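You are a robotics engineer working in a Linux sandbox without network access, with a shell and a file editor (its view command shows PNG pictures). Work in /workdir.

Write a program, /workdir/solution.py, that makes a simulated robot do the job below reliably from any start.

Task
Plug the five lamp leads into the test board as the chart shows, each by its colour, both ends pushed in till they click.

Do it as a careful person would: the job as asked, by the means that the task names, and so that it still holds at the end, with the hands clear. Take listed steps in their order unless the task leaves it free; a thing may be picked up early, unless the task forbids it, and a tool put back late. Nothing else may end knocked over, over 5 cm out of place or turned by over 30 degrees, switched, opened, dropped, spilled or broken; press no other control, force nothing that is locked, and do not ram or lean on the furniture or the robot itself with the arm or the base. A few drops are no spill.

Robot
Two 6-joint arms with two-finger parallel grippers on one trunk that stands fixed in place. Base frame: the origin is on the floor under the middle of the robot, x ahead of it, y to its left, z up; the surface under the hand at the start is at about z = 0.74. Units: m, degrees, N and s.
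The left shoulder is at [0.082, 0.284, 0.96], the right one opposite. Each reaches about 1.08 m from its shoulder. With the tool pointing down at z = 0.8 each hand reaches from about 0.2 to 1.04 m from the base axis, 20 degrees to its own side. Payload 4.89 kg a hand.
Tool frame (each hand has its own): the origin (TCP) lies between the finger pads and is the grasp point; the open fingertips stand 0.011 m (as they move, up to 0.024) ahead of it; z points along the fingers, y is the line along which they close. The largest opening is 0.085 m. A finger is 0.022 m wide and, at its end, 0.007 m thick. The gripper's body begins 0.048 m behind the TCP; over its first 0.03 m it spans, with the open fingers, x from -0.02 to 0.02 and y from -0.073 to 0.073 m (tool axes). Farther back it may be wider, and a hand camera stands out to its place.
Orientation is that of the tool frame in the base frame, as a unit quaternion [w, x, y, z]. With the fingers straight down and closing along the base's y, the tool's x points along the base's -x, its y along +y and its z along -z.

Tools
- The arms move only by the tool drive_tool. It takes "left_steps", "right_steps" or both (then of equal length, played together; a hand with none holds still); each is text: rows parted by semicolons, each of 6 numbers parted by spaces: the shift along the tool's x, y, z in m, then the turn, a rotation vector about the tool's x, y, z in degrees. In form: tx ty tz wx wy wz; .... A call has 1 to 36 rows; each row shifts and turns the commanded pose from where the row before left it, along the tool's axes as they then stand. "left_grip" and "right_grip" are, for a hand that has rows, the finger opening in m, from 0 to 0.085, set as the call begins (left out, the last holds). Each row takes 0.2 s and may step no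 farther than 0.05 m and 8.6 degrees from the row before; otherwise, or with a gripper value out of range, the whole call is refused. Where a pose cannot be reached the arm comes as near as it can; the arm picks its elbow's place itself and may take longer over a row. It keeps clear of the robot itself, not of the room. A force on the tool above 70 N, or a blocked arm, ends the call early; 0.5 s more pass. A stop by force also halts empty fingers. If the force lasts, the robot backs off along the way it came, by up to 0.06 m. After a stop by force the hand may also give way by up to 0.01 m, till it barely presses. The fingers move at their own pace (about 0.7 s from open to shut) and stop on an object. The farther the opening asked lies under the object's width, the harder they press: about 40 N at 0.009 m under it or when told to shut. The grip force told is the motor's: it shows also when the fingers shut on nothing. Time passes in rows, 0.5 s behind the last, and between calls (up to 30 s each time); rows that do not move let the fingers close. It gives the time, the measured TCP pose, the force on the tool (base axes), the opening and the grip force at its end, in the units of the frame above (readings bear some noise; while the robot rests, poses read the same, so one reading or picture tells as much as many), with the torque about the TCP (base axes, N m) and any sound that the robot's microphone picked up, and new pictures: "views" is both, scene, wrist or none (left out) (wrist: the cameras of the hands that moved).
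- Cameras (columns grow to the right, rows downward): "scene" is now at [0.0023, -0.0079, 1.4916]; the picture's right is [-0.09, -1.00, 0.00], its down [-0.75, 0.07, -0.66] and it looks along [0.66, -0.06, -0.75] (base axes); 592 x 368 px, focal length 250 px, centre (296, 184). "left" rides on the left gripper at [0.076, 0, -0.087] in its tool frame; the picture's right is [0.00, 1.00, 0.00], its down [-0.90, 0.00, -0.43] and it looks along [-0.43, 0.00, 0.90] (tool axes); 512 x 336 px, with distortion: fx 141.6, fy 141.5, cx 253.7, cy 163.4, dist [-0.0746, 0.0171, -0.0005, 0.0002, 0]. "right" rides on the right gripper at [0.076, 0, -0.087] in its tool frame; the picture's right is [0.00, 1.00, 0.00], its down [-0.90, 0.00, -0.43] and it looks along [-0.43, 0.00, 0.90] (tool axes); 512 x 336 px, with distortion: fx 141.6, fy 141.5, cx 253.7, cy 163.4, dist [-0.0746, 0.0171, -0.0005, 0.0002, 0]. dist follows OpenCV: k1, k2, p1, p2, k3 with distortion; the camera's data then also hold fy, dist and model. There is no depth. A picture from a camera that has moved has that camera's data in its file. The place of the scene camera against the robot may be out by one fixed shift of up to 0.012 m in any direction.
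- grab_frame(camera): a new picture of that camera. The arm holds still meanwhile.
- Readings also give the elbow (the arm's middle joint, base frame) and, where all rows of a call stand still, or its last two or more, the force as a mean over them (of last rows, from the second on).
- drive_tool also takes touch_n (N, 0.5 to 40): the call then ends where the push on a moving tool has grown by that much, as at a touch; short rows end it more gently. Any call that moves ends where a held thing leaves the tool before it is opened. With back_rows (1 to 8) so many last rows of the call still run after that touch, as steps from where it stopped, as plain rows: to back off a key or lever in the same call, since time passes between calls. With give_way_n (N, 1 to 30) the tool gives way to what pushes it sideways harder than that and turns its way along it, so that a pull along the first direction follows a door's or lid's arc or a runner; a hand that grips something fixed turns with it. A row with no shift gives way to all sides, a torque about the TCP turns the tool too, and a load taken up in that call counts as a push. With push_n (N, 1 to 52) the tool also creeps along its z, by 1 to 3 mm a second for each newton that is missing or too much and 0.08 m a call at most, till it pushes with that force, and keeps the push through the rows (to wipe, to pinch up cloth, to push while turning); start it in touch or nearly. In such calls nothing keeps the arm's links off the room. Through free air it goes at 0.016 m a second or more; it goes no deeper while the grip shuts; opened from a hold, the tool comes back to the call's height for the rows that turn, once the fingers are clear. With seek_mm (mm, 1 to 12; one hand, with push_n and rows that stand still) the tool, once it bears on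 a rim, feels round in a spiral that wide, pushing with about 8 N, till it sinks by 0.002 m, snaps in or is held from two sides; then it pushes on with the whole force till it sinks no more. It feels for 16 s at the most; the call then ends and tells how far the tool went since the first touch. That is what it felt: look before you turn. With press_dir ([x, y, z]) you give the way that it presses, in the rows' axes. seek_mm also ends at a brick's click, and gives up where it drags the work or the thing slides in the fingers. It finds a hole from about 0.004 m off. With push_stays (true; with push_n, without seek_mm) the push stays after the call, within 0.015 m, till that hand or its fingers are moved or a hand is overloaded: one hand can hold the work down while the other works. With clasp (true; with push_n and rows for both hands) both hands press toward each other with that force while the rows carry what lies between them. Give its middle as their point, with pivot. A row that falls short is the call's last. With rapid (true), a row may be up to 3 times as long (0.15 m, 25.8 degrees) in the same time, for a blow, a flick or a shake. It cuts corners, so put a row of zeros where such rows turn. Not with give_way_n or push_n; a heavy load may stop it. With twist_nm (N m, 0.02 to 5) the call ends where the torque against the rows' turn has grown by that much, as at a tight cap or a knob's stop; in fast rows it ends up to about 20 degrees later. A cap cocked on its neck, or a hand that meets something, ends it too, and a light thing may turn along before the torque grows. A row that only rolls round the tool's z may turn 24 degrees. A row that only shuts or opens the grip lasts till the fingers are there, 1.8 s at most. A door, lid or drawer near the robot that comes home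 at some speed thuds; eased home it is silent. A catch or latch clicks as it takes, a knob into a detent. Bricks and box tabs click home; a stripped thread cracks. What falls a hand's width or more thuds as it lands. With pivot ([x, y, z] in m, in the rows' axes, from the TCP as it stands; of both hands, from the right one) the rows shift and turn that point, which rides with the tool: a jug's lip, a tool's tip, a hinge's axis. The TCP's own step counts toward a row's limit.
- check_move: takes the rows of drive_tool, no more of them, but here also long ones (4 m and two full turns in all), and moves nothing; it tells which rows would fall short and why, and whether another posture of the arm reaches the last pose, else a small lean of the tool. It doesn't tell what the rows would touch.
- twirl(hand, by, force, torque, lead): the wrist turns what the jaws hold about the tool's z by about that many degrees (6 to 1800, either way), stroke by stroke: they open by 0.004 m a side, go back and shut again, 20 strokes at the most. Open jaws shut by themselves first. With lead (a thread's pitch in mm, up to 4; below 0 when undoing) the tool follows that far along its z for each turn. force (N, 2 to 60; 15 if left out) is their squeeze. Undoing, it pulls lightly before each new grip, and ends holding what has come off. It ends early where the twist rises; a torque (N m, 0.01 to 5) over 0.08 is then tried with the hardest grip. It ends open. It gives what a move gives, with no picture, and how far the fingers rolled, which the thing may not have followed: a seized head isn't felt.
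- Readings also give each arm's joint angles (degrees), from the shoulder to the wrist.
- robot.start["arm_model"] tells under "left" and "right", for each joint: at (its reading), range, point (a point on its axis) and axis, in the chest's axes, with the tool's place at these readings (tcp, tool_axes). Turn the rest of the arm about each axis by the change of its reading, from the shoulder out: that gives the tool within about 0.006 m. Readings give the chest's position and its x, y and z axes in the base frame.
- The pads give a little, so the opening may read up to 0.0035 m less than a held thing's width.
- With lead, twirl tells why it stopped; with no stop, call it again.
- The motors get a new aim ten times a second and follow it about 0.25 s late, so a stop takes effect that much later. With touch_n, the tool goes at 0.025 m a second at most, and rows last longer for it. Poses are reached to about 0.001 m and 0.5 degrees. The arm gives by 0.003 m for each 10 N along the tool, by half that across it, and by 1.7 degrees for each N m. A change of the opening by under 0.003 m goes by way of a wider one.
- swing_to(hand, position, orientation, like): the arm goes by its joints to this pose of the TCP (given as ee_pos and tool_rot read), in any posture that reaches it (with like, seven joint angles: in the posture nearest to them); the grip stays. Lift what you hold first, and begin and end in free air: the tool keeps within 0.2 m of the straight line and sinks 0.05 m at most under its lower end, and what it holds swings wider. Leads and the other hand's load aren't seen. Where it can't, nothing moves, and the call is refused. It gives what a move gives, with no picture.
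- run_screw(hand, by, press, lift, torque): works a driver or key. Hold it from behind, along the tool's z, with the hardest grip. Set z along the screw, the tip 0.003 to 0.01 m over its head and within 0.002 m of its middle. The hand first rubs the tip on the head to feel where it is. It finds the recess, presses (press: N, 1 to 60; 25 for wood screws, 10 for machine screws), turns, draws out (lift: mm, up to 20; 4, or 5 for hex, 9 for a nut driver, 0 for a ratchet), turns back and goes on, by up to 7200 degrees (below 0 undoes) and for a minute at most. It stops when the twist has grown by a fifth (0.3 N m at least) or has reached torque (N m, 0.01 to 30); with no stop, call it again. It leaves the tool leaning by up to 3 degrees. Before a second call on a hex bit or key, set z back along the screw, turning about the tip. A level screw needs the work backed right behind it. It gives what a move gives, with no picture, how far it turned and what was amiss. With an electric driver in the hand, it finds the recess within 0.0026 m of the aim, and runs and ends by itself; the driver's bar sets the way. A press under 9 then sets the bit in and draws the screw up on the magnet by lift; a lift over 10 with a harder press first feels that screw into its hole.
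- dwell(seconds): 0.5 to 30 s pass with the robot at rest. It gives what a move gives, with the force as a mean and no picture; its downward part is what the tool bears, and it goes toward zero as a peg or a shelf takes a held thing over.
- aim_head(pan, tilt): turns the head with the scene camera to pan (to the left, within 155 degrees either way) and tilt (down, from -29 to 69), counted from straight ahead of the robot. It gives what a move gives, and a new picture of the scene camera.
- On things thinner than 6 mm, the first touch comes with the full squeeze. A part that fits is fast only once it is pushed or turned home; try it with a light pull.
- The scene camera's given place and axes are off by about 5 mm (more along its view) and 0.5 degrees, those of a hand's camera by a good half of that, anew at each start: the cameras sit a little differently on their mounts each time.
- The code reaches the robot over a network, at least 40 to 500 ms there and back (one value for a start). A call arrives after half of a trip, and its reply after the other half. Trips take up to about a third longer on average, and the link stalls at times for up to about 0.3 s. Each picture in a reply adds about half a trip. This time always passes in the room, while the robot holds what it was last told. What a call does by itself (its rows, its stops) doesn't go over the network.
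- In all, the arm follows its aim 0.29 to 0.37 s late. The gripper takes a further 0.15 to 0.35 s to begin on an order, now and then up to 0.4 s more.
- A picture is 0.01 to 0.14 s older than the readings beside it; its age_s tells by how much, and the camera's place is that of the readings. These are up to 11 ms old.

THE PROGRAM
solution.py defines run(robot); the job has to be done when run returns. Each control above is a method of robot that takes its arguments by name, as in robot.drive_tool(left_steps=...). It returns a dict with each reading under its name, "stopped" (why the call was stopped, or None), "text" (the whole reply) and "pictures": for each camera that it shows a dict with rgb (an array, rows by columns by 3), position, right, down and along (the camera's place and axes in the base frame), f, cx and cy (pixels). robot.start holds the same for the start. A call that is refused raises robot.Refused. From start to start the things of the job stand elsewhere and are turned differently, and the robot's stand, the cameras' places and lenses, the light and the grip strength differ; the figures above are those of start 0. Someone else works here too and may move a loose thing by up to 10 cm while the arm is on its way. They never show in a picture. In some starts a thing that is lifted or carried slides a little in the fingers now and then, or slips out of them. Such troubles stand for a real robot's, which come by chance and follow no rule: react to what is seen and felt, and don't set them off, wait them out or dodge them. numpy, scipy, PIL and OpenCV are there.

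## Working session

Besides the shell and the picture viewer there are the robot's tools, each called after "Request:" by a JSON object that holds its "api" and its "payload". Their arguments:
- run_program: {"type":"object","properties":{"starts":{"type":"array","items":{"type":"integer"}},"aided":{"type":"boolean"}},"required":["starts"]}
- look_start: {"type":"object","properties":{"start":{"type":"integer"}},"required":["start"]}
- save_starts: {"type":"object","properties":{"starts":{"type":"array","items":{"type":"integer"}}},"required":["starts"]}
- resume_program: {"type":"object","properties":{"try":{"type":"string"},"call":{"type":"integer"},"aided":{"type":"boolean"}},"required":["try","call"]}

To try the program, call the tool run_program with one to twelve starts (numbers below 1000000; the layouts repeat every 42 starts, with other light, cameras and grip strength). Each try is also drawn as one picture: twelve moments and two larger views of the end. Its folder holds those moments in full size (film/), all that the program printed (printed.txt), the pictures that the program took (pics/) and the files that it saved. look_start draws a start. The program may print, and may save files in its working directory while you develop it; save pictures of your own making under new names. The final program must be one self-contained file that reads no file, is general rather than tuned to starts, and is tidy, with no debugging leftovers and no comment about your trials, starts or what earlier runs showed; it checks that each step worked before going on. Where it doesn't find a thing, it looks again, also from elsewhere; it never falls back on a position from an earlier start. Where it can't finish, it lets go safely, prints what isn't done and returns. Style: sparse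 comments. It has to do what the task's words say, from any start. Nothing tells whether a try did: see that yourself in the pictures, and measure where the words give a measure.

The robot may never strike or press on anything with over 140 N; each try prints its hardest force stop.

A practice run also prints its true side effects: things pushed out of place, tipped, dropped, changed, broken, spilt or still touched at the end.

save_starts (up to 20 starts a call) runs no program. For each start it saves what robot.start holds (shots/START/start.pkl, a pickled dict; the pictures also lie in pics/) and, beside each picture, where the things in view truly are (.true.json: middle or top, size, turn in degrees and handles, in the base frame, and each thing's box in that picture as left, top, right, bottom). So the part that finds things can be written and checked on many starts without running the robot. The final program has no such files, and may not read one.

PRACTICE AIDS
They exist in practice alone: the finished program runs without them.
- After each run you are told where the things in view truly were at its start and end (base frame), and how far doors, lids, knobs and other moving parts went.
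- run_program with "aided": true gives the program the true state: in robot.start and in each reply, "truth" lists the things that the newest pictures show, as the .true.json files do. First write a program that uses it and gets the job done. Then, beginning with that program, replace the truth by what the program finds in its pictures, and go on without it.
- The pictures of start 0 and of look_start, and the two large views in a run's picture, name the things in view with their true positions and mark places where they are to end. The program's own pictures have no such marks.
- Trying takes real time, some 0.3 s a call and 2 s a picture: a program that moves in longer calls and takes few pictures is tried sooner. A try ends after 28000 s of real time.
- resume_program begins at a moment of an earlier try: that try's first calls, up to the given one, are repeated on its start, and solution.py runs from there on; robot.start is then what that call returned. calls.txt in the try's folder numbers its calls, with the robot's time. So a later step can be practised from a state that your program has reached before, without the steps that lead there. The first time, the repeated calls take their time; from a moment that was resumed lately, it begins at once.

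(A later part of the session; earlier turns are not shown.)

View /workdir/dev/m.png

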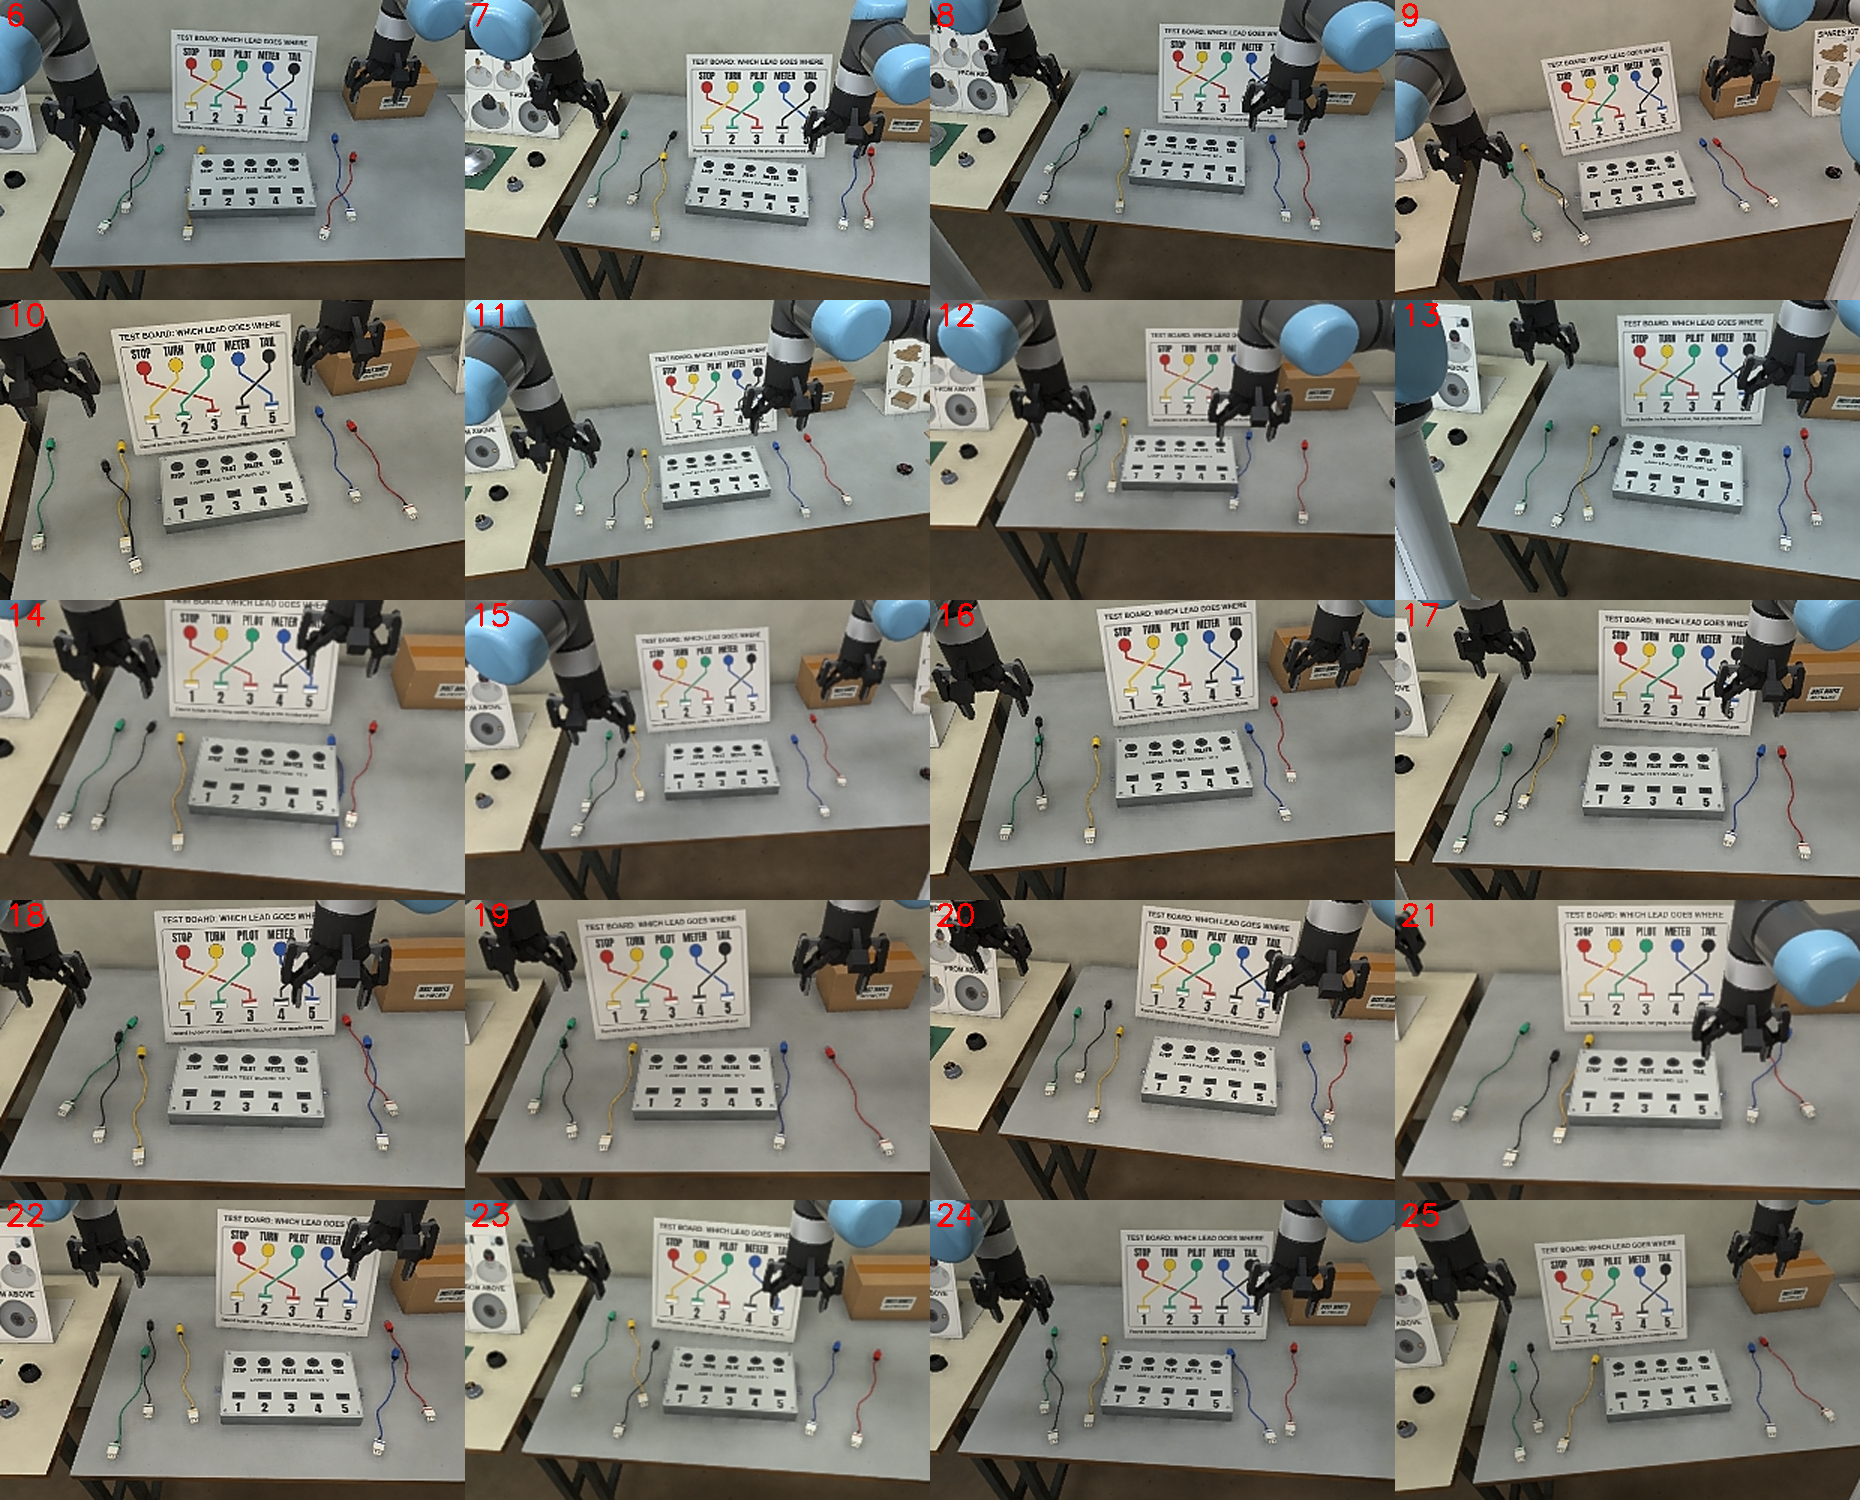

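View /workdir/dev/m2.png

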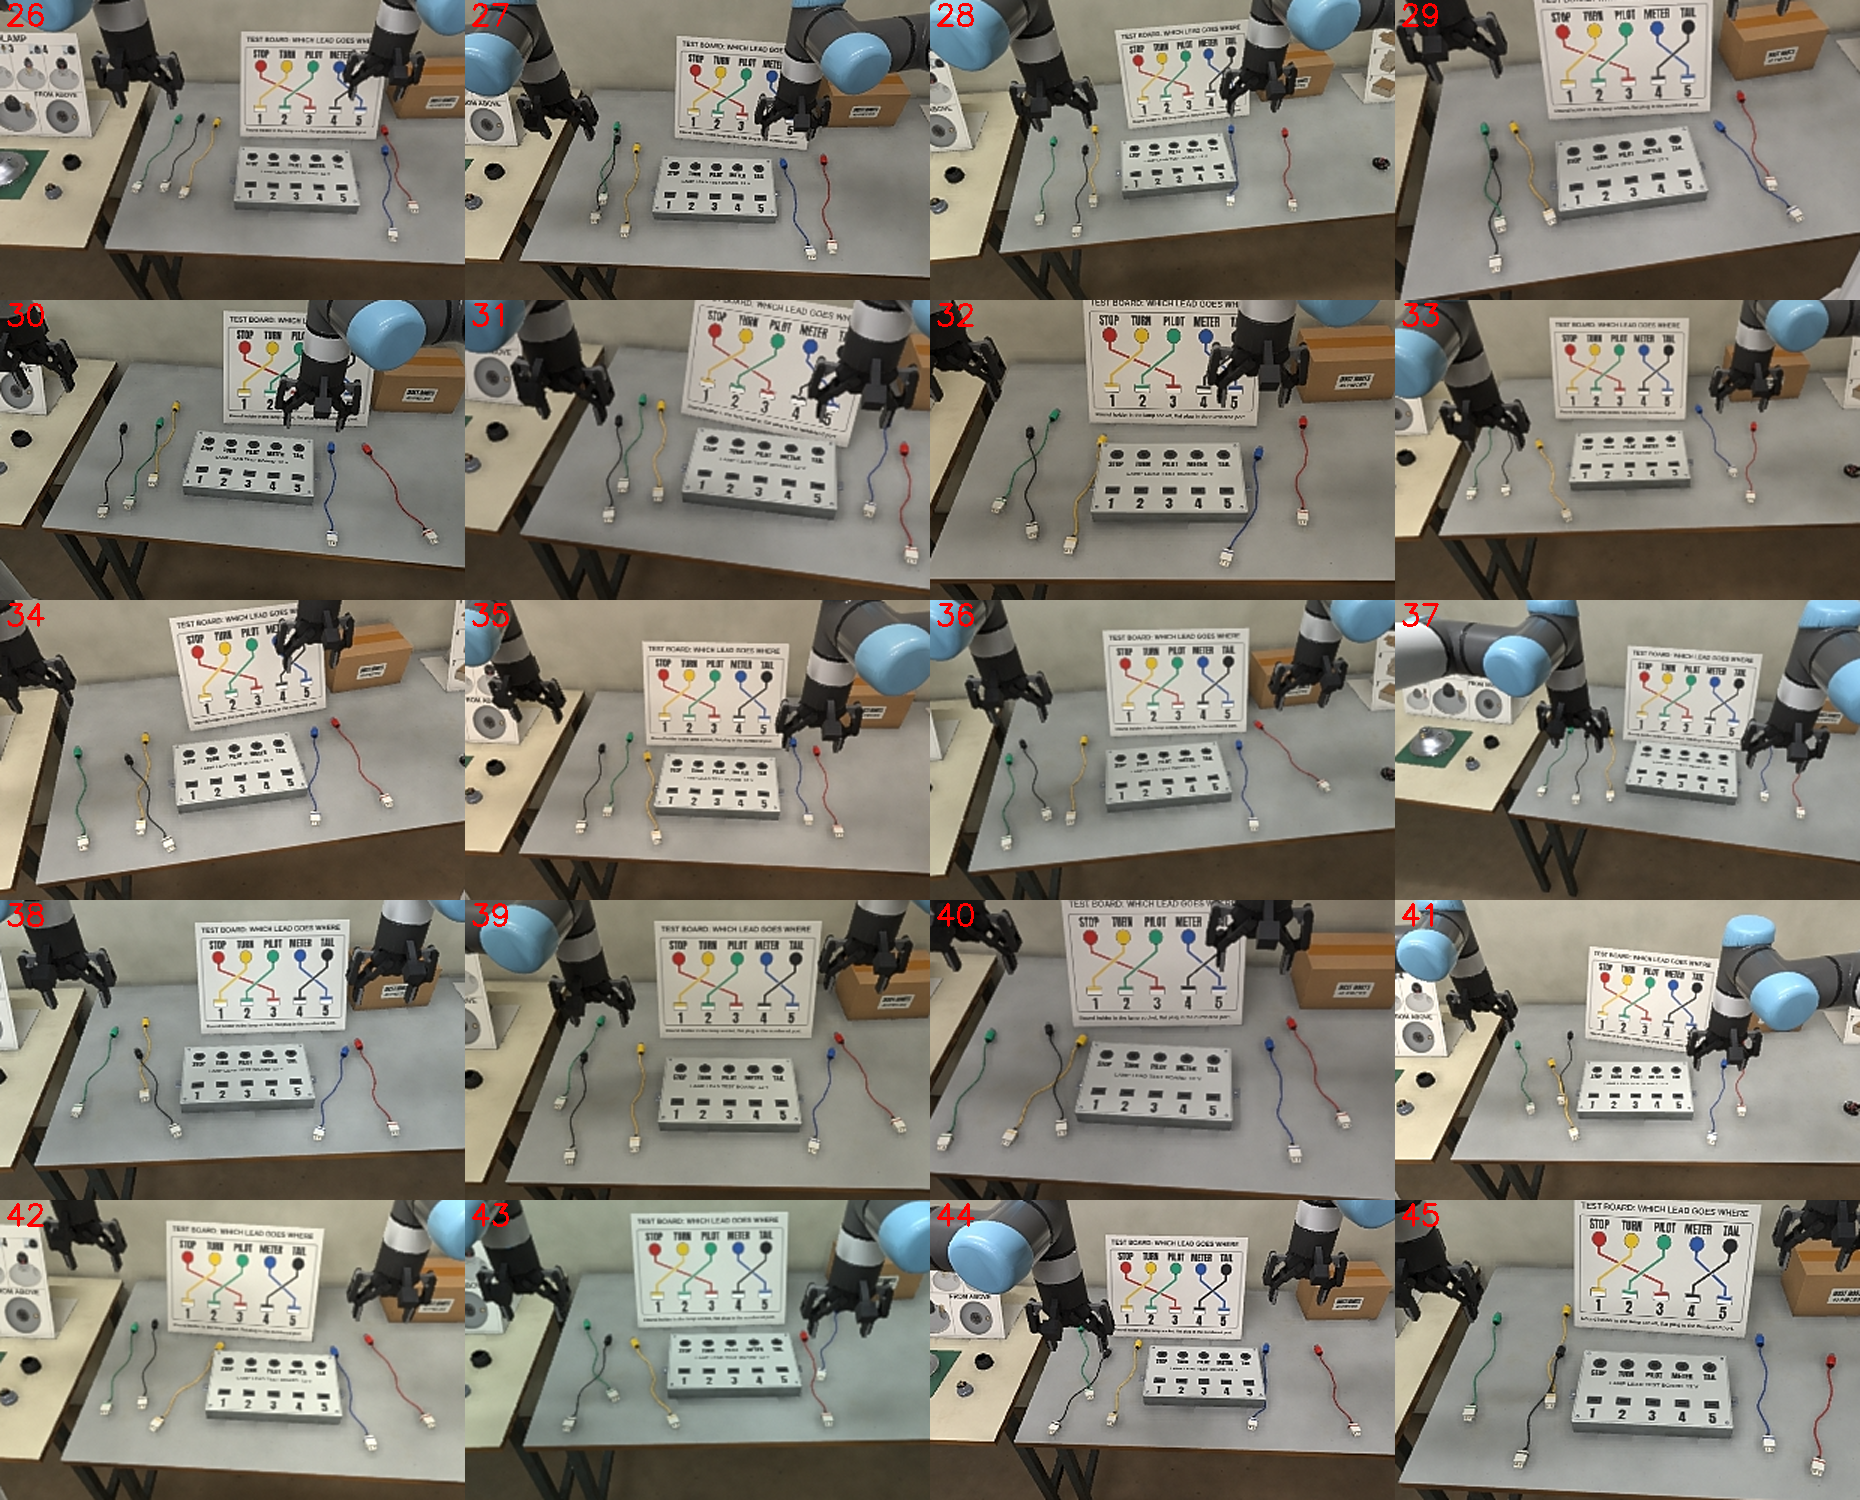

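```bash
cd /workdir; cat > dev/stats.py <<'E'
import json,numpy as np,pickle
names=set()
for s in range(46):
    T={}
    for c in ['scene','left','right']:
        for t in json.load(open(f'shots/{s}/pics/000_{c}.true.json'))['things']: T[t['name']]=t
    names|=set(T)
    d=pickle.load(open(f'shots/{s}/start.pkl','rb'))
    o=f'{s:2d} '
    for c in ['green','black','yellow','blue','red']:
        h=T.get(c+' holder plug');f=T.get(c+' banded flat plug')
        if h: o+=f"| {h['centre'][0]:.2f} {h['centre'][1]:5.2f} {h['centre'][2]:.3f} {h['yaw']:4.0f} "
        if f: o+=f" {f['centre'][0]:.2f} {f['centre'][1]:5.2f}"
    print(o, d['pictures']['left']['f'],d['pictures']['right']['f'],d['pictures']['scene']['f'],d['chest position'][2])
print(names)
E
python3 dev/stats.py
```

```text
 0 | 0.84  0.38 0.750  -89  0.54  0.38| 0.86  0.33 0.750  -83  0.56  0.29| 0.78  0.12 0.750 -114  0.50  0.24| 0.78 -0.20 0.750  -79  0.48 -0.25| 0.83 -0.30 0.750  -70  0.55 -0.40 141.6 141.6 249.7 0.96
 1 | 0.96  0.32 0.750  -74  0.69  0.21| 0.90  0.25 0.750  -95  0.60  0.30| 0.88  0.18 0.750  -67  0.60  0.06| 1.03 -0.41 0.750 -111  0.75 -0.30| 0.90 -0.29 0.750  -90  0.60 -0.29 141.6 141.6 238.2 0.9599
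 2 | 0.94  0.37 0.750  -73  0.66  0.28| 0.83  0.26 0.750 -107  0.54  0.35| 0.87  0.17 0.750  -97  0.57  0.20| 0.86 -0.22 0.750 -103  0.57 -0.15| 0.86 -0.38 0.750  -85  0.56 -0.41 141.6 141.6 226.4 0.96
 3 | 0.86  0.42 0.750  -86  0.56  0.40| 0.76  0.24 0.750  -95  0.46  0.27| 0.90  0.25 0.750  -87  0.60  0.24| 0.82 -0.23 0.750  -93  0.52 -0.21| 0.76 -0.39 0.750 -107  0.47 -0.30 141.6 141.6 273.9 0.9599
 4 | 0.84  0.27 0.750  -97  0.54  0.31| 0.76  0.28 0.750  -83  0.46  0.25| 0.73  0.18 0.750  -77  0.44  0.11| 0.81 -0.33 0.750  -97  0.51 -0.30| 0.84 -0.41 0.750  -85  0.54 -0.44 141.6 141.6 232.8 0.96
 5 | 0.90  0.31 0.750  -87  0.60  0.29| 0.96  0.26 0.750  -98  0.66  0.30| 1.02  0.22 0.750  -79  0.73  0.17| 1.04 -0.38 0.750 -108  0.76 -0.28| 0.97 -0.37 0.750  -93  0.67 -0.36 141.6 141.6 302.0 0.96
 6 | 0.84  0.24 0.750 -110  0.55  0.34| 0.92  0.27 0.750  -94  0.62  0.29| 0.83  0.11 0.750  -94  0.53  0.13| 0.87 -0.29 0.750  -98  0.57 -0.28| 0.79 -0.33 0.750 -110  0.52 -0.20 141.6 141.6 249.5 0.9599
 7 | 0.93  0.44 0.750  -89  0.63  0.44| 0.95  0.28 0.750 -100  0.66  0.33| 0.84  0.29 0.750  -80  0.55  0.24| 0.94 -0.30 0.750 -104  0.65 -0.23| 0.95 -0.35 0.750 -100  0.66 -0.30 141.6 141.6 246.5 0.96
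 8 | 0.94  0.39 0.750 -107  0.66  0.47| 0.85  0.42 0.750  -95  0.55  0.45| 0.84  0.28 0.750  -82  0.54  0.24| 0.86 -0.18 0.750  -86  0.56 -0.20| 0.85 -0.27 0.750  -90  0.55 -0.27 141.6 141.6 237.7 0.9603
 9 | 0.88  0.24 0.750  -73  0.60  0.15| 0.84  0.15 0.750  -67  0.56  0.03| 0.97  0.20 0.750  -66  0.70  0.08| 0.89 -0.39 0.750  -84  0.59 -0.42| 0.88 -0.44 0.750  -76  0.59 -0.51 141.6 141.6 233.3 0.96
10 | 0.81  0.36 0.750  -88  0.51  0.35| 0.70  0.22 0.750  -76  0.41  0.14| 0.77  0.18 0.750  -88  0.46  0.17| 0.80 -0.36 0.750  -91  0.50 -0.36| 0.73 -0.43 0.750  -83  0.43 -0.47 141.6 141.6 264.3 0.9602
11 | 0.97  0.30 0.750  -85  0.67  0.27| 0.90  0.12 0.750 -100  0.60  0.18| 0.89  0.08 0.750  -89  0.58  0.07| 0.85 -0.37 0.750  -90  0.55 -0.37| 0.88 -0.49 0.750  -87  0.57 -0.51 141.6 141.6 221.5 0.9599
12 | 0.95  0.29 0.750  -90  0.65  0.29| 1.02  0.27 0.750 -101  0.73  0.33| 0.98  0.21 0.750  -89  0.68  0.21| 0.93 -0.20 0.750 -104  0.63 -0.13| 0.88 -0.37 0.750 -103  0.59 -0.30 141.6 141.6 241.5 0.96
13 | 0.76  0.42 0.750  -86  0.46  0.40| 0.73  0.22 0.750 -108  0.44  0.30| 0.76  0.28 0.750  -95  0.47  0.23| 0.76 -0.27 0.750  -95  0.46 -0.24| 0.84 -0.33 0.750  -91  0.54 -0.32 141.6 141.6 241.7 0.96
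14 | 0.73  0.41 0.750  -97  0.43  0.44| 0.73  0.32 0.750  -99  0.43  0.37| 0.70  0.24 0.750  -80  0.40  0.19| 0.72 -0.14 0.750  -89  0.42 -0.14| 0.78 -0.24 0.750 -104  0.49 -0.17 141.6 141.6 272.3 0.96
15 | 0.92  0.27 0.750  -95  0.62  0.29| 0.83  0.22 0.750 -107  0.54  0.30| 0.94  0.19 0.750  -82  0.65  0.15| 0.85 -0.34 0.750  -87  0.55 -0.35| 0.96 -0.43 0.750  -89  0.66 -0.43 141.6 141.6 230.7 0.96
16 | 0.83  0.28 0.750  -97  0.53  0.32| 0.91  0.30 0.750  -82  0.61  0.25| 0.80  0.13 0.750  -91  0.50  0.14| 0.82 -0.28 0.750  -86  0.52 -0.30| 0.93 -0.39 0.750  -97  0.63 -0.35 141.6 141.6 266.4 0.96
17 | 0.74  0.41 0.750  -95  0.44  0.44| 0.81  0.31 0.750 -106  0.51  0.37| 0.86  0.29 0.750  -98  0.56  0.33| 0.75 -0.26 0.750 -112  0.47 -0.15| 0.75 -0.31 0.750  -91  0.45 -0.30 141.6 141.6 263.6 0.96
18 | 0.90  0.32 0.750 -106  0.61  0.40| 0.84  0.34 0.750  -85  0.54  0.32| 0.79  0.28 0.750  -80  0.49  0.23| 0.84 -0.27 0.750  -92  0.54 -0.26| 0.93 -0.23 0.750  -78  0.63 -0.29 141.6 141.6 304.4 0.9599
19 | 0.91  0.40 0.750  -94  0.61  0.41| 0.83  0.40 0.750  -73  0.55  0.31| 0.81  0.21 0.750  -94  0.51  0.23| 0.81 -0.18 0.750  -95  0.52 -0.14| 0.79 -0.30 0.750  -77  0.50 -0.37 141.6 141.6 277.6 0.9599
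20 | 0.88  0.43 0.750  -86  0.58  0.41| 0.94  0.35 0.750  -90  0.63  0.35| 0.82  0.29 0.750  -89  0.52  0.28| 0.82 -0.23 0.750  -86  0.52 -0.25| 0.88 -0.35 0.750 -107  0.59 -0.26 141.6 141.6 261.9 0.96
21 | 0.89  0.34 0.750 -106  0.60  0.42| 0.79  0.24 0.750  -98  0.49  0.28| 0.85  0.17 0.750  -95  0.55  0.20| 0.89 -0.33 0.750 -117  0.61 -0.21| 0.92 -0.23 0.750  -73  0.63 -0.33 141.6 141.6 298.3 0.96
22 | 0.70  0.29 0.750  -93  0.40  0.31| 0.81  0.30 0.750  -81  0.51  0.25| 0.79  0.21 0.750  -77  0.50  0.14| 0.70 -0.37 0.750 -109  0.42 -0.27| 0.81 -0.37 0.750  -84  0.51 -0.40 141.6 141.6 258.0 0.9601
23 | 0.88  0.40 0.750  -93  0.58  0.41| 0.77  0.24 0.750  -97  0.47  0.28| 0.85  0.33 0.750  -72  0.56  0.24| 0.79 -0.27 0.750 -109  0.51 -0.17| 0.77 -0.38 0.750 -110  0.48 -0.27 141.6 141.6 253.3 0.9599
24 | 0.88  0.43 0.750  -78  0.58  0.37| 0.78  0.42 0.750  -71  0.50  0.33| 0.85  0.28 0.750  -86  0.55  0.26| 0.82 -0.09 0.750  -73  0.54 -0.18| 0.86 -0.28 0.750  -99  0.56 -0.23 141.6 141.6 260.5 0.9601
25 | 0.75  0.29 0.750  -79  0.46  0.24| 0.83  0.25 0.750  -81  0.53  0.20| 0.76  0.05 0.750 -107  0.47  0.14| 0.76 -0.42 0.750  -98  0.46 -0.37| 0.78 -0.46 0.750  -75  0.49 -0.54 141.6 141.6 235.2 0.96
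26 | 0.88  0.29 0.750 -102  0.59  0.35| 0.89  0.22 0.750 -102  0.59  0.28| 0.87  0.16 0.750 -101  0.57  0.22| 0.77 -0.35 0.750  -97  0.47 -0.32| 0.85 -0.37 0.750  -87  0.55 -0.39 141.6 141.6 232.3 0.9601
27 | 0.83  0.36 0.750  -84  0.54  0.33| 0.78  0.34 0.750  -88  0.47  0.33| 0.74  0.27 0.750  -85  0.44  0.25| 0.69 -0.18 0.750  -82  0.40 -0.22| 0.71 -0.30 0.750  -95  0.41 -0.28 141.6 141.6 222.6 0.9599
28 | 0.84  0.30 0.750  -90  0.54  0.30| 0.79  0.20 0.750  -91  0.49  0.20| 0.88  0.17 0.750  -89  0.58  0.16| 0.83 -0.28 0.750 -103  0.54 -0.21| 0.79 -0.45 0.750 -104  0.50 -0.38 141.6 141.6 221.5 0.9599
29 | 0.78  0.26 0.750  -80  0.49  0.21| 0.69  0.23 0.750  -86  0.40  0.21| 0.78  0.18 0.750  -74  0.49  0.10| 0.70 -0.33 0.750  -72  0.41 -0.42| 0.80 -0.42 0.750  -94  0.49 -0.39 141.6 141.6 273.4 0.96
30 | 0.83  0.35 0.750  -90  0.53  0.35| 0.80  0.45 0.750  -81  0.50  0.41| 0.91  0.32 0.750  -88  0.61  0.32| 0.79 -0.14 0.750  -91  0.48 -0.13| 0.79 -0.24 0.750  -66  0.52 -0.36 141.6 141.6 258.0 0.9599
31 | 0.90  0.35 0.750  -83  0.60  0.31| 0.81  0.39 0.750  -77  0.52  0.32| 0.88  0.30 0.750  -78  0.59  0.23| 0.91 -0.28 0.750 -102  0.61 -0.21| 0.81 -0.30 0.750  -94  0.51 -0.28 141.6 141.6 300.2 0.9598
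32 | 0.86  0.32 0.750 -103  0.57  0.39| 0.80  0.37 0.750  -79  0.50  0.30| 0.77  0.18 0.750  -96  0.47  0.22| 0.73 -0.19 0.750 -109  0.44 -0.09| 0.83 -0.31 0.750 -100  0.54 -0.26 141.6 141.6 295.4 0.9598
33 | 0.97  0.46 0.750  -87  0.67  0.44| 0.98  0.41 0.750  -79  0.68  0.35| 0.87  0.29 0.750  -68  0.59  0.18| 1.02 -0.21 0.750  -79  0.73 -0.27| 0.93 -0.37 0.750 -105  0.64 -0.29 141.6 141.6 249.4 0.9599
34 | 0.78  0.34 0.750  -81  0.48  0.29| 0.73  0.20 0.750  -69  0.45  0.10| 0.80  0.16 0.750  -92  0.50  0.17| 0.75 -0.32 0.750 -105  0.46 -0.24| 0.78 -0.39 0.750  -82  0.48 -0.43 141.6 141.6 247.9 0.9599
35 | 0.88  0.31 0.750  -89  0.58  0.30| 0.83  0.38 0.750  -85  0.53  0.36| 0.80  0.24 0.750  -76  0.51  0.16| 0.89 -0.20 0.750  -88  0.58 -0.21| 0.85 -0.27 0.750  -87  0.55 -0.28 141.6 141.6 240.5 0.96
36 | 0.86  0.36 0.750  -81  0.56  0.31| 0.92  0.33 0.750  -70  0.64  0.23| 0.92  0.15 0.750  -94  0.62  0.17| 0.84 -0.31 0.750  -96  0.54 -0.28| 0.93 -0.39 0.750  -69  0.65 -0.50 141.6 141.6 253.3 0.96
37 | 0.94  0.43 0.750  -89  0.64  0.42| 0.92  0.36 0.750  -80  0.62  0.31| 0.94  0.28 0.750  -78  0.65  0.22| 1.02 -0.27 0.750  -98  0.72 -0.22| 0.98 -0.34 0.750  -95  0.68 -0.32 141.6 141.6 230.8 0.9597
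38 | 0.94  0.34 0.750  -97  0.64  0.38| 0.85  0.26 0.750  -66  0.57  0.14| 0.98  0.26 0.750  -83  0.68  0.22| 0.82 -0.31 0.750 -113  0.55 -0.19| 0.85 -0.35 0.750  -88  0.55 -0.36 141.6 141.6 270.7 0.9603
39 | 0.85  0.34 0.750  -97  0.55  0.38| 0.71  0.35 0.750  -83  0.41  0.32| 0.74  0.21 0.750  -85  0.44  0.18| 0.73 -0.30 0.750 -107  0.44 -0.21| 0.79 -0.33 0.750  -74  0.50 -0.42 141.6 141.6 258.0 0.96
40 | 0.71  0.49 0.750  -88  0.41  0.48| 0.74  0.35 0.750  -68  0.46  0.26| 0.71  0.26 0.750 -106  0.43  0.36| 0.73 -0.18 0.750  -84  0.43 -0.21| 0.81 -0.24 0.750  -74  0.52 -0.33 141.6 141.6 283.4 0.9601
41 | 0.89  0.43 0.750  -68  0.61  0.32| 0.95  0.26 0.750  -86  0.65  0.24| 0.80  0.30 0.750  -68  0.52  0.18| 0.81 -0.26 0.750 -105  0.51 -0.18| 0.91 -0.34 0.750 -101  0.61 -0.28 141.6 141.6 224.7 0.9601
42 | 0.84  0.38 0.750  -89  0.54  0.38| 0.86  0.33 0.750  -83  0.56  0.29| 0.78  0.12 0.750 -114  0.50  0.24| 0.78 -0.20 0.750  -79  0.48 -0.25| 0.83 -0.30 0.750  -70  0.55 -0.40 141.6 141.6 254.1 0.96
43 | 0.96  0.32 0.750  -74  0.69  0.21| 0.90  0.25 0.750  -95  0.60  0.30| 0.88  0.18 0.750  -67  0.60  0.06| 1.03 -0.41 0.750 -111  0.75 -0.30| 0.90 -0.29 0.750  -90  0.60 -0.29 141.6 141.6 280.9 0.9601
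44 | 0.94  0.37 0.750  -73  0.66  0.28| 0.83  0.26 0.750 -107  0.54  0.35| 0.87  0.17 0.750  -97  0.57  0.20| 0.86 -0.22 0.750 -103  0.57 -0.15| 0.86 -0.38 0.750  -85  0.56 -0.41 141.6 141.6 244.7 0.9599
45 | 0.86  0.42 0.750  -86  0.56  0.40| 0.76  0.24 0.750  -95  0.46  0.27| 0.90  0.25 0.750  -87  0.60  0.24| 0.82 -0.23 0.750  -93  0.52 -0.21| 0.76 -0.39 0.750 -107  0.47 -0.30 141.6 141.6 301.8 0.9599
{'green lamp lead', 'black lamp lead', 'red holder plug', 'red lamp lead', 'yellow holder plug', 'yellow banded flat plug', 'red banded flat plug', 'black banded flat plug', 'blue banded flat plug', 'green holder plug', 'coiled holder lead', 'lamp holder', 'green banded flat plug', 'black holder plug', 'blue holder plug', 'yellow lamp lead', 'dust boot', 'blue lamp lead', 'wiring chart'}
```

```bash
cd /workdir; cat > dev/base.py <<'E'
import numpy as np, pickle, time, sys, os
from scipy.spatial.transform import Rotation as Rot

def quat_R(q): return Rot.from_quat([q[1],q[2],q[3],q[0]]).as_matrix()
def R_quat(R):
    x,y,z,w=Rot.from_matrix(R).as_quat(); return [w,x,y,z]
def rv(axis,deg):
    a=np.asarray(axis,float); return Rot.from_rotvec(a/np.linalg.norm(a)*np.radians(deg)).as_matrix()
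DOWN=np.diag([-1.,1,-1])
class Bot:
    def __init__(s,robot):
        s.r=robot; s.last=robot.start; s.n=0; s.log=[]
    def pose(s,h):
        return np.array(s.last[h+'_ee_pos'],float),quat_R(s.last[h+'_tool_rot'])
    def rows(s,h,poses,step=0.04,turn=8,n=None):
        p,R=s.pose(h); out=[]
        for q,Q in poses:
            q=np.asarray(q,float)
            w=Rot.from_matrix(R.T@Q).as_rotvec()
            k=n or max(1,int(np.ceil(np.linalg.norm(q-p)/step)),int(np.ceil(np.degrees(np.linalg.norm(w))/turn)))
            d=(q-p)/k; dR=Rot.from_rotvec(w/k).as_matrix()
            for i in range(k):
                out.append(np.r_[R.T@d,np.degrees(w/k)]); R=R@dR
            p=q
        return out
    def txt(s,rows): return '; '.join(' '.join('%.5f'%v for v in r) for r in rows)
    def move(s,h,poses,grip=None,step=0.04,turn=8,pad=0,**kw):
        rows=s.rows(h,poses,step,turn)+[np.zeros(6)]*pad
        while rows:
            a={h+'_steps':s.txt(rows[:36])}
            if grip is not None: a[h+'_grip']=grip
            rows=rows[36:]
            s.last=s.r.drive_tool(**a,**kw)
            if s.last['stopped']: print('STOPPED',s.last['stopped']); break
        return s.last
    def grab(s,cam,name=None):
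        r=s.r.grab_frame(camera=cam)
        pic=r['pictures'][cam]
        rec=dict(pic=pic,last={k:v for k,v in s.last.items() if k!='pictures'},truth=r.get('truth'),cam=cam)
        pickle.dump(rec,open('%s.pkl'%(name or 'p%03d'%s.n),'wb')); s.n+=1
        return pic
E
cat > dev/e1.py <<'E'
def run(robot):
    print(os.getcwd(), os.path.exists('/workdir/dev'), sys.version)
    b=Bot(robot)
    print(robot.start.keys())
    r=b.move('right',[([0.6,-0.45,1.05],DOWN)])
    print(r['text'])
    T=rv([0,1,0],25.5)@DOWN   # camera straight down
    for name,p,R in [('a',[0.62,0.0,0.92],T),('b',[0.62,0.0,0.84],T),('c',[0.66,0.07,0.82],T),('d',[0.57,0.07,0.82],T),
        ('e',[0.47,0.245,0.80],T),('f',[0.50,0.245,0.77],DOWN),('f2',[0.50,0.245,0.85],DOWN),('g',[0.80,0.35,0.80],T),('h',[0.85,0.35,0.78],DOWN),('i',[0.7,0.0,0.95],rv([0,1,0],-20)@DOWN)]:
        r=b.move('left',[(p,R)],pad=1)
        print(name,r['left_ee_pos'],r['left_tool_rot'],r['left_joint angles'],r['t'])
        b.grab('left',name)
    r=robot.grab_frame(camera='scene'); print(r.keys()); print(r['text'])
E
cat dev/base.py dev/e1.py > solution.py
```

```text
(no output)
```

Request:
{"api": "run_program", "payload": {"starts": [0], "aided": true}}

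```text
start 0: the program ran to its end; ended at 30 s after 22 calls; force stops 0; side effects: none; picture: runs/005_start0/film.png
truly, at the start (base frame, m): red lamp lead middle [0.69, -0.351, 0.744]; red holder plug middle [0.832, -0.3, 0.75], turned -70.0 degrees; red banded flat plug middle [0.549, -0.402, 0.747], turned -70.0 degrees; yellow lamp lead middle [0.638, 0.183, 0.744]; yellow holder plug middle [0.776, 0.121, 0.75], turned -114.0 degrees; yellow banded flat plug middle [0.501, 0.245, 0.747], turned -114.0 degrees; green lamp lead middle [0.69, 0.379, 0.744]; green holder plug middle [0.841, 0.381, 0.75], turned -89.0 degrees; green banded flat plug middle [0.541, 0.376, 0.747], turned -89.0 degrees; blue lamp lead middle [0.626, -0.226, 0.744]; blue holder plug middle [0.775, -0.197, 0.75], turned -79.0 degrees; blue banded flat plug middle [0.479, -0.254, 0.747], turned -79.0 degrees; black lamp lead middle [0.712, 0.309, 0.744]; black holder plug middle [0.862, 0.326, 0.75], turned -83.0 degrees; black banded flat plug middle [0.563, 0.291, 0.747], turned -83.0 degrees; dust boot middle [0.67, 0.62, 0.755], turned -90.0 degrees
truly, at the end (base frame, m): red lamp lead middle [0.69, -0.351, 0.744]; red holder plug middle [0.832, -0.3, 0.75], turned -70.0 degrees; red banded flat plug middle [0.549, -0.402, 0.747], turned -70.0 degrees; yellow lamp lead middle [0.638, 0.183, 0.744]; yellow holder plug middle [0.776, 0.121, 0.75], turned -114.0 degrees; yellow banded flat plug middle [0.501, 0.245, 0.747], turned -114.0 degrees; green lamp lead middle [0.69, 0.379, 0.744]; green holder plug middle [0.841, 0.381, 0.75], turned -89.0 degrees; green banded flat plug middle [0.541, 0.376, 0.747], turned -89.0 degrees; blue lamp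 lead middle [0.626, -0.226, 0.744]; blue holder plug middle [0.775, -0.197, 0.75], turned -79.0 degrees; blue banded flat plug middle [0.479, -0.254, 0.747], turned -79.0 degrees; black lamp lead middle [0.712, 0.309, 0.744]; black holder plug middle [0.862, 0.326, 0.75], turned -83.0 degrees; black banded flat plug middle [0.563, 0.291, 0.747], turned -83.0 degrees; wiring chart middle [0.92, 0.055, 0.873], turned -91.0 degrees
/workdir/runs/005_start0 True 3.13.15 (main, Aug  5 2026, 12:25:43) [GCC 15.3.0]
dict_keys(['stopped', 'text', 't', 'left_ee_pos', 'left_tool_rot', 'left_force', 'left_ft_torque', 'left_finger_gap', 'left_grip_force', 'left_joint angles', 'left_elbow', 'right_ee_pos', 'right_tool_rot', 'right_force', 'right_ft_torque', 'right_finger_gap', 'right_grip_force', 'right_joint angles', 'right_elbow', 'chest position', 'chest axes', 'head pan, tilt', 'truth', 'pictures', 'arm_model'])
t: 2.9
left_ee_pos: [0.626, 0.3741, 1.0801]
left_tool_rot: [0.0, 0.0, 1.0, 0.0]
left_force: [-0.1, -0.9, 0.1]
left_ft_torque: [-0.03, 0.0, 0.01]
left_finger_gap: 0.0853
left_grip_force: 0.1
left_joint angles: [-9.0, 8.7, 0.0, 89.9, 98.6, 90.0, -9.0]
left_elbow: [0.1228, 0.4245, 1.3787]
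right_ee_pos: [0.5994, -0.4485, 1.0494]
right_tool_rot: [0.0, 0.0, 1.0, 0.002]
right_force: [-0.2, 1.1, 0.5]
right_ft_torque: [0.0, -0.04, 0.02]
right_finger_gap: 0.0852
right_grip_force: 0.1
right_joint angles: [-17.5, 5.7, 0.0, 97.8, 103.5, 89.8, -17.5]
right_elbow: [0.1017, -0.4249, 1.3835]
right joints allow a turn about the tool's z of: [190.0, -150.0]
chest position: [-0.0001, 0.0001, 0.96]
chest axes: [[1.0, -0.0001, 0.0], [0.0001, 1.0, -0.0001], [0.0, 0.0001, 1.0]]
head pan, tilt: [-5.1, 48.8]
a [0.6188, -0.0007, 0.9186] [-0.221, 0.002, 0.975, 0.0] [22.6, 44.9, 0.0, 57.5, 78.5, 80.6, 20.4] 6.2
b [0.6209, 0.0014, 0.8393] [-0.221, -0.002, 0.975, -0.001] [22.3, 48.4, 0.0, 63.1, 87.8, 80.4, 20.6] 8.2
c [0.6604, 0.0687, 0.8213] [-0.222, 0.001, 0.975, -0.001] [16.7, 49.7, 0.0, 63.3, 88.4, 82.8, 14.9] 10.3
d [0.5687, 0.0711, 0.8199] [-0.22, 0.001, 0.976, 0.003] [18.8, 39.4, 0.0, 82.7, 97.9, 82.4, 17.2] 12.4
e [0.4692, 0.2443, 0.8004] [-0.22, -0.003, 0.976, -0.001] [4.5, 23.4, 0.0, 113.9, 112.0, 87.8, 4.3] 15.1
f [0.5007, 0.2447, 0.7696] [0.0, 0.001, 1.0, -0.002] [5.2, 22.4, 0.0, 128.1, 150.6, 89.8, 5.1] 17.4
f2 [0.5014, 0.2456, 0.8503] [-0.001, 0.001, 1.0, 0.003] [5.4, 11.7, 0.0, 124.7, 136.3, 90.3, 5.2] 19.6
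g [0.7981, 0.3526, 0.7994] [-0.221, 0.0, 0.975, -0.003] [-4.6, 60.0, 0.0, 46.6, 81.2, 91.7, -4.3] 22.9
h [0.851, 0.3461, 0.7809] [0.002, -0.001, 1.0, 0.001] [-4.3, 53.3, 0.0, 66.0, 119.5, 90.1, -4.3] 25.3
i [0.6991, 0.0017, 0.949] [0.172, 0.002, 0.985, 0.002] [25.9, 33.6, 0.0, 81.8, 133.2, 98.7, 24.3] 29.0
dict_keys(['stopped', 'text', 'taken', 'truth', 'pictures'])
taken
```

```bash
cd /workdir; ls runs/005_start0 runs/005_start0/pics; cat > dev/show.py <<'E'
import pickle,sys,cv2,numpy as np
# show.py out scale cols [crop x0,y0,x1,y1] files
out=sys.argv[1]; sc=float(sys.argv[2]); cols=int(sys.argv[3]); a=sys.argv[4:]
crop=None
if ',' in a[0]: crop=[int(v) for v in a[0].split(',')]; a=a[1:]
ims=[]
for f in a:
    im=pickle.load(open(f,'rb'))['pic']['rgb'] if f.endswith('pkl') else cv2.imread(f)[...,::-1]
    if crop: im=im[crop[1]:crop[3],crop[0]:crop[2]]
    im=cv2.resize(im,None,fx=sc,fy=sc,interpolation=cv2.INTER_CUBIC)
    cv2.putText(im,f.split('/')[-1][:-4],(5,20),0,0.6,(255,0,255),2)
    ims.append(im)
H=max(i.shape[0] for i in ims);W=max(i.shape[1] for i in ims)
ims=[np.pad(i,((0,H-i.shape[0]),(0,W-i.shape[1]),(0,0))) for i in ims]
while len(ims)%cols: ims.append(ims[0]*0)
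cv2.imwrite(out,np.vstack([np.hstack(ims[i:i+cols]) for i in range(0,len(ims),cols)])[...,::-1])
E
R=runs/005_start0; python3 dev/show.py dev/m.png 2 2 $R/{a,b,c,i}.pkl;  python3 dev/show.py dev/m2.png 4 2 156,70,356,240 $R/{e,f,g,h}.pkl
```

```text
runs/005_start0:
a.pkl
b.pkl
c.pkl
calls.txt
d.pkl
e.pkl
f.pkl
f2.pkl
film
film.png
g.pkl
h.pkl
i.pkl
pics
printed.txt
solution.py

runs/005_start0/pics:
000_left.json
000_left.png
000_right.json
000_right.png
000_scene.json
000_scene.png
004_left.json
004_left.png
006_left.json
006_left.png
008_left.json
008_left.png
011_left.json
011_left.png
013_left.json
013_left.png
015_left.json
015_left.png
018_left.json
018_left.png
020_left.json
020_left.png
023_left.json
023_left.png
026_left.json
026_left.png
027_scene.json
027_scene.png
```

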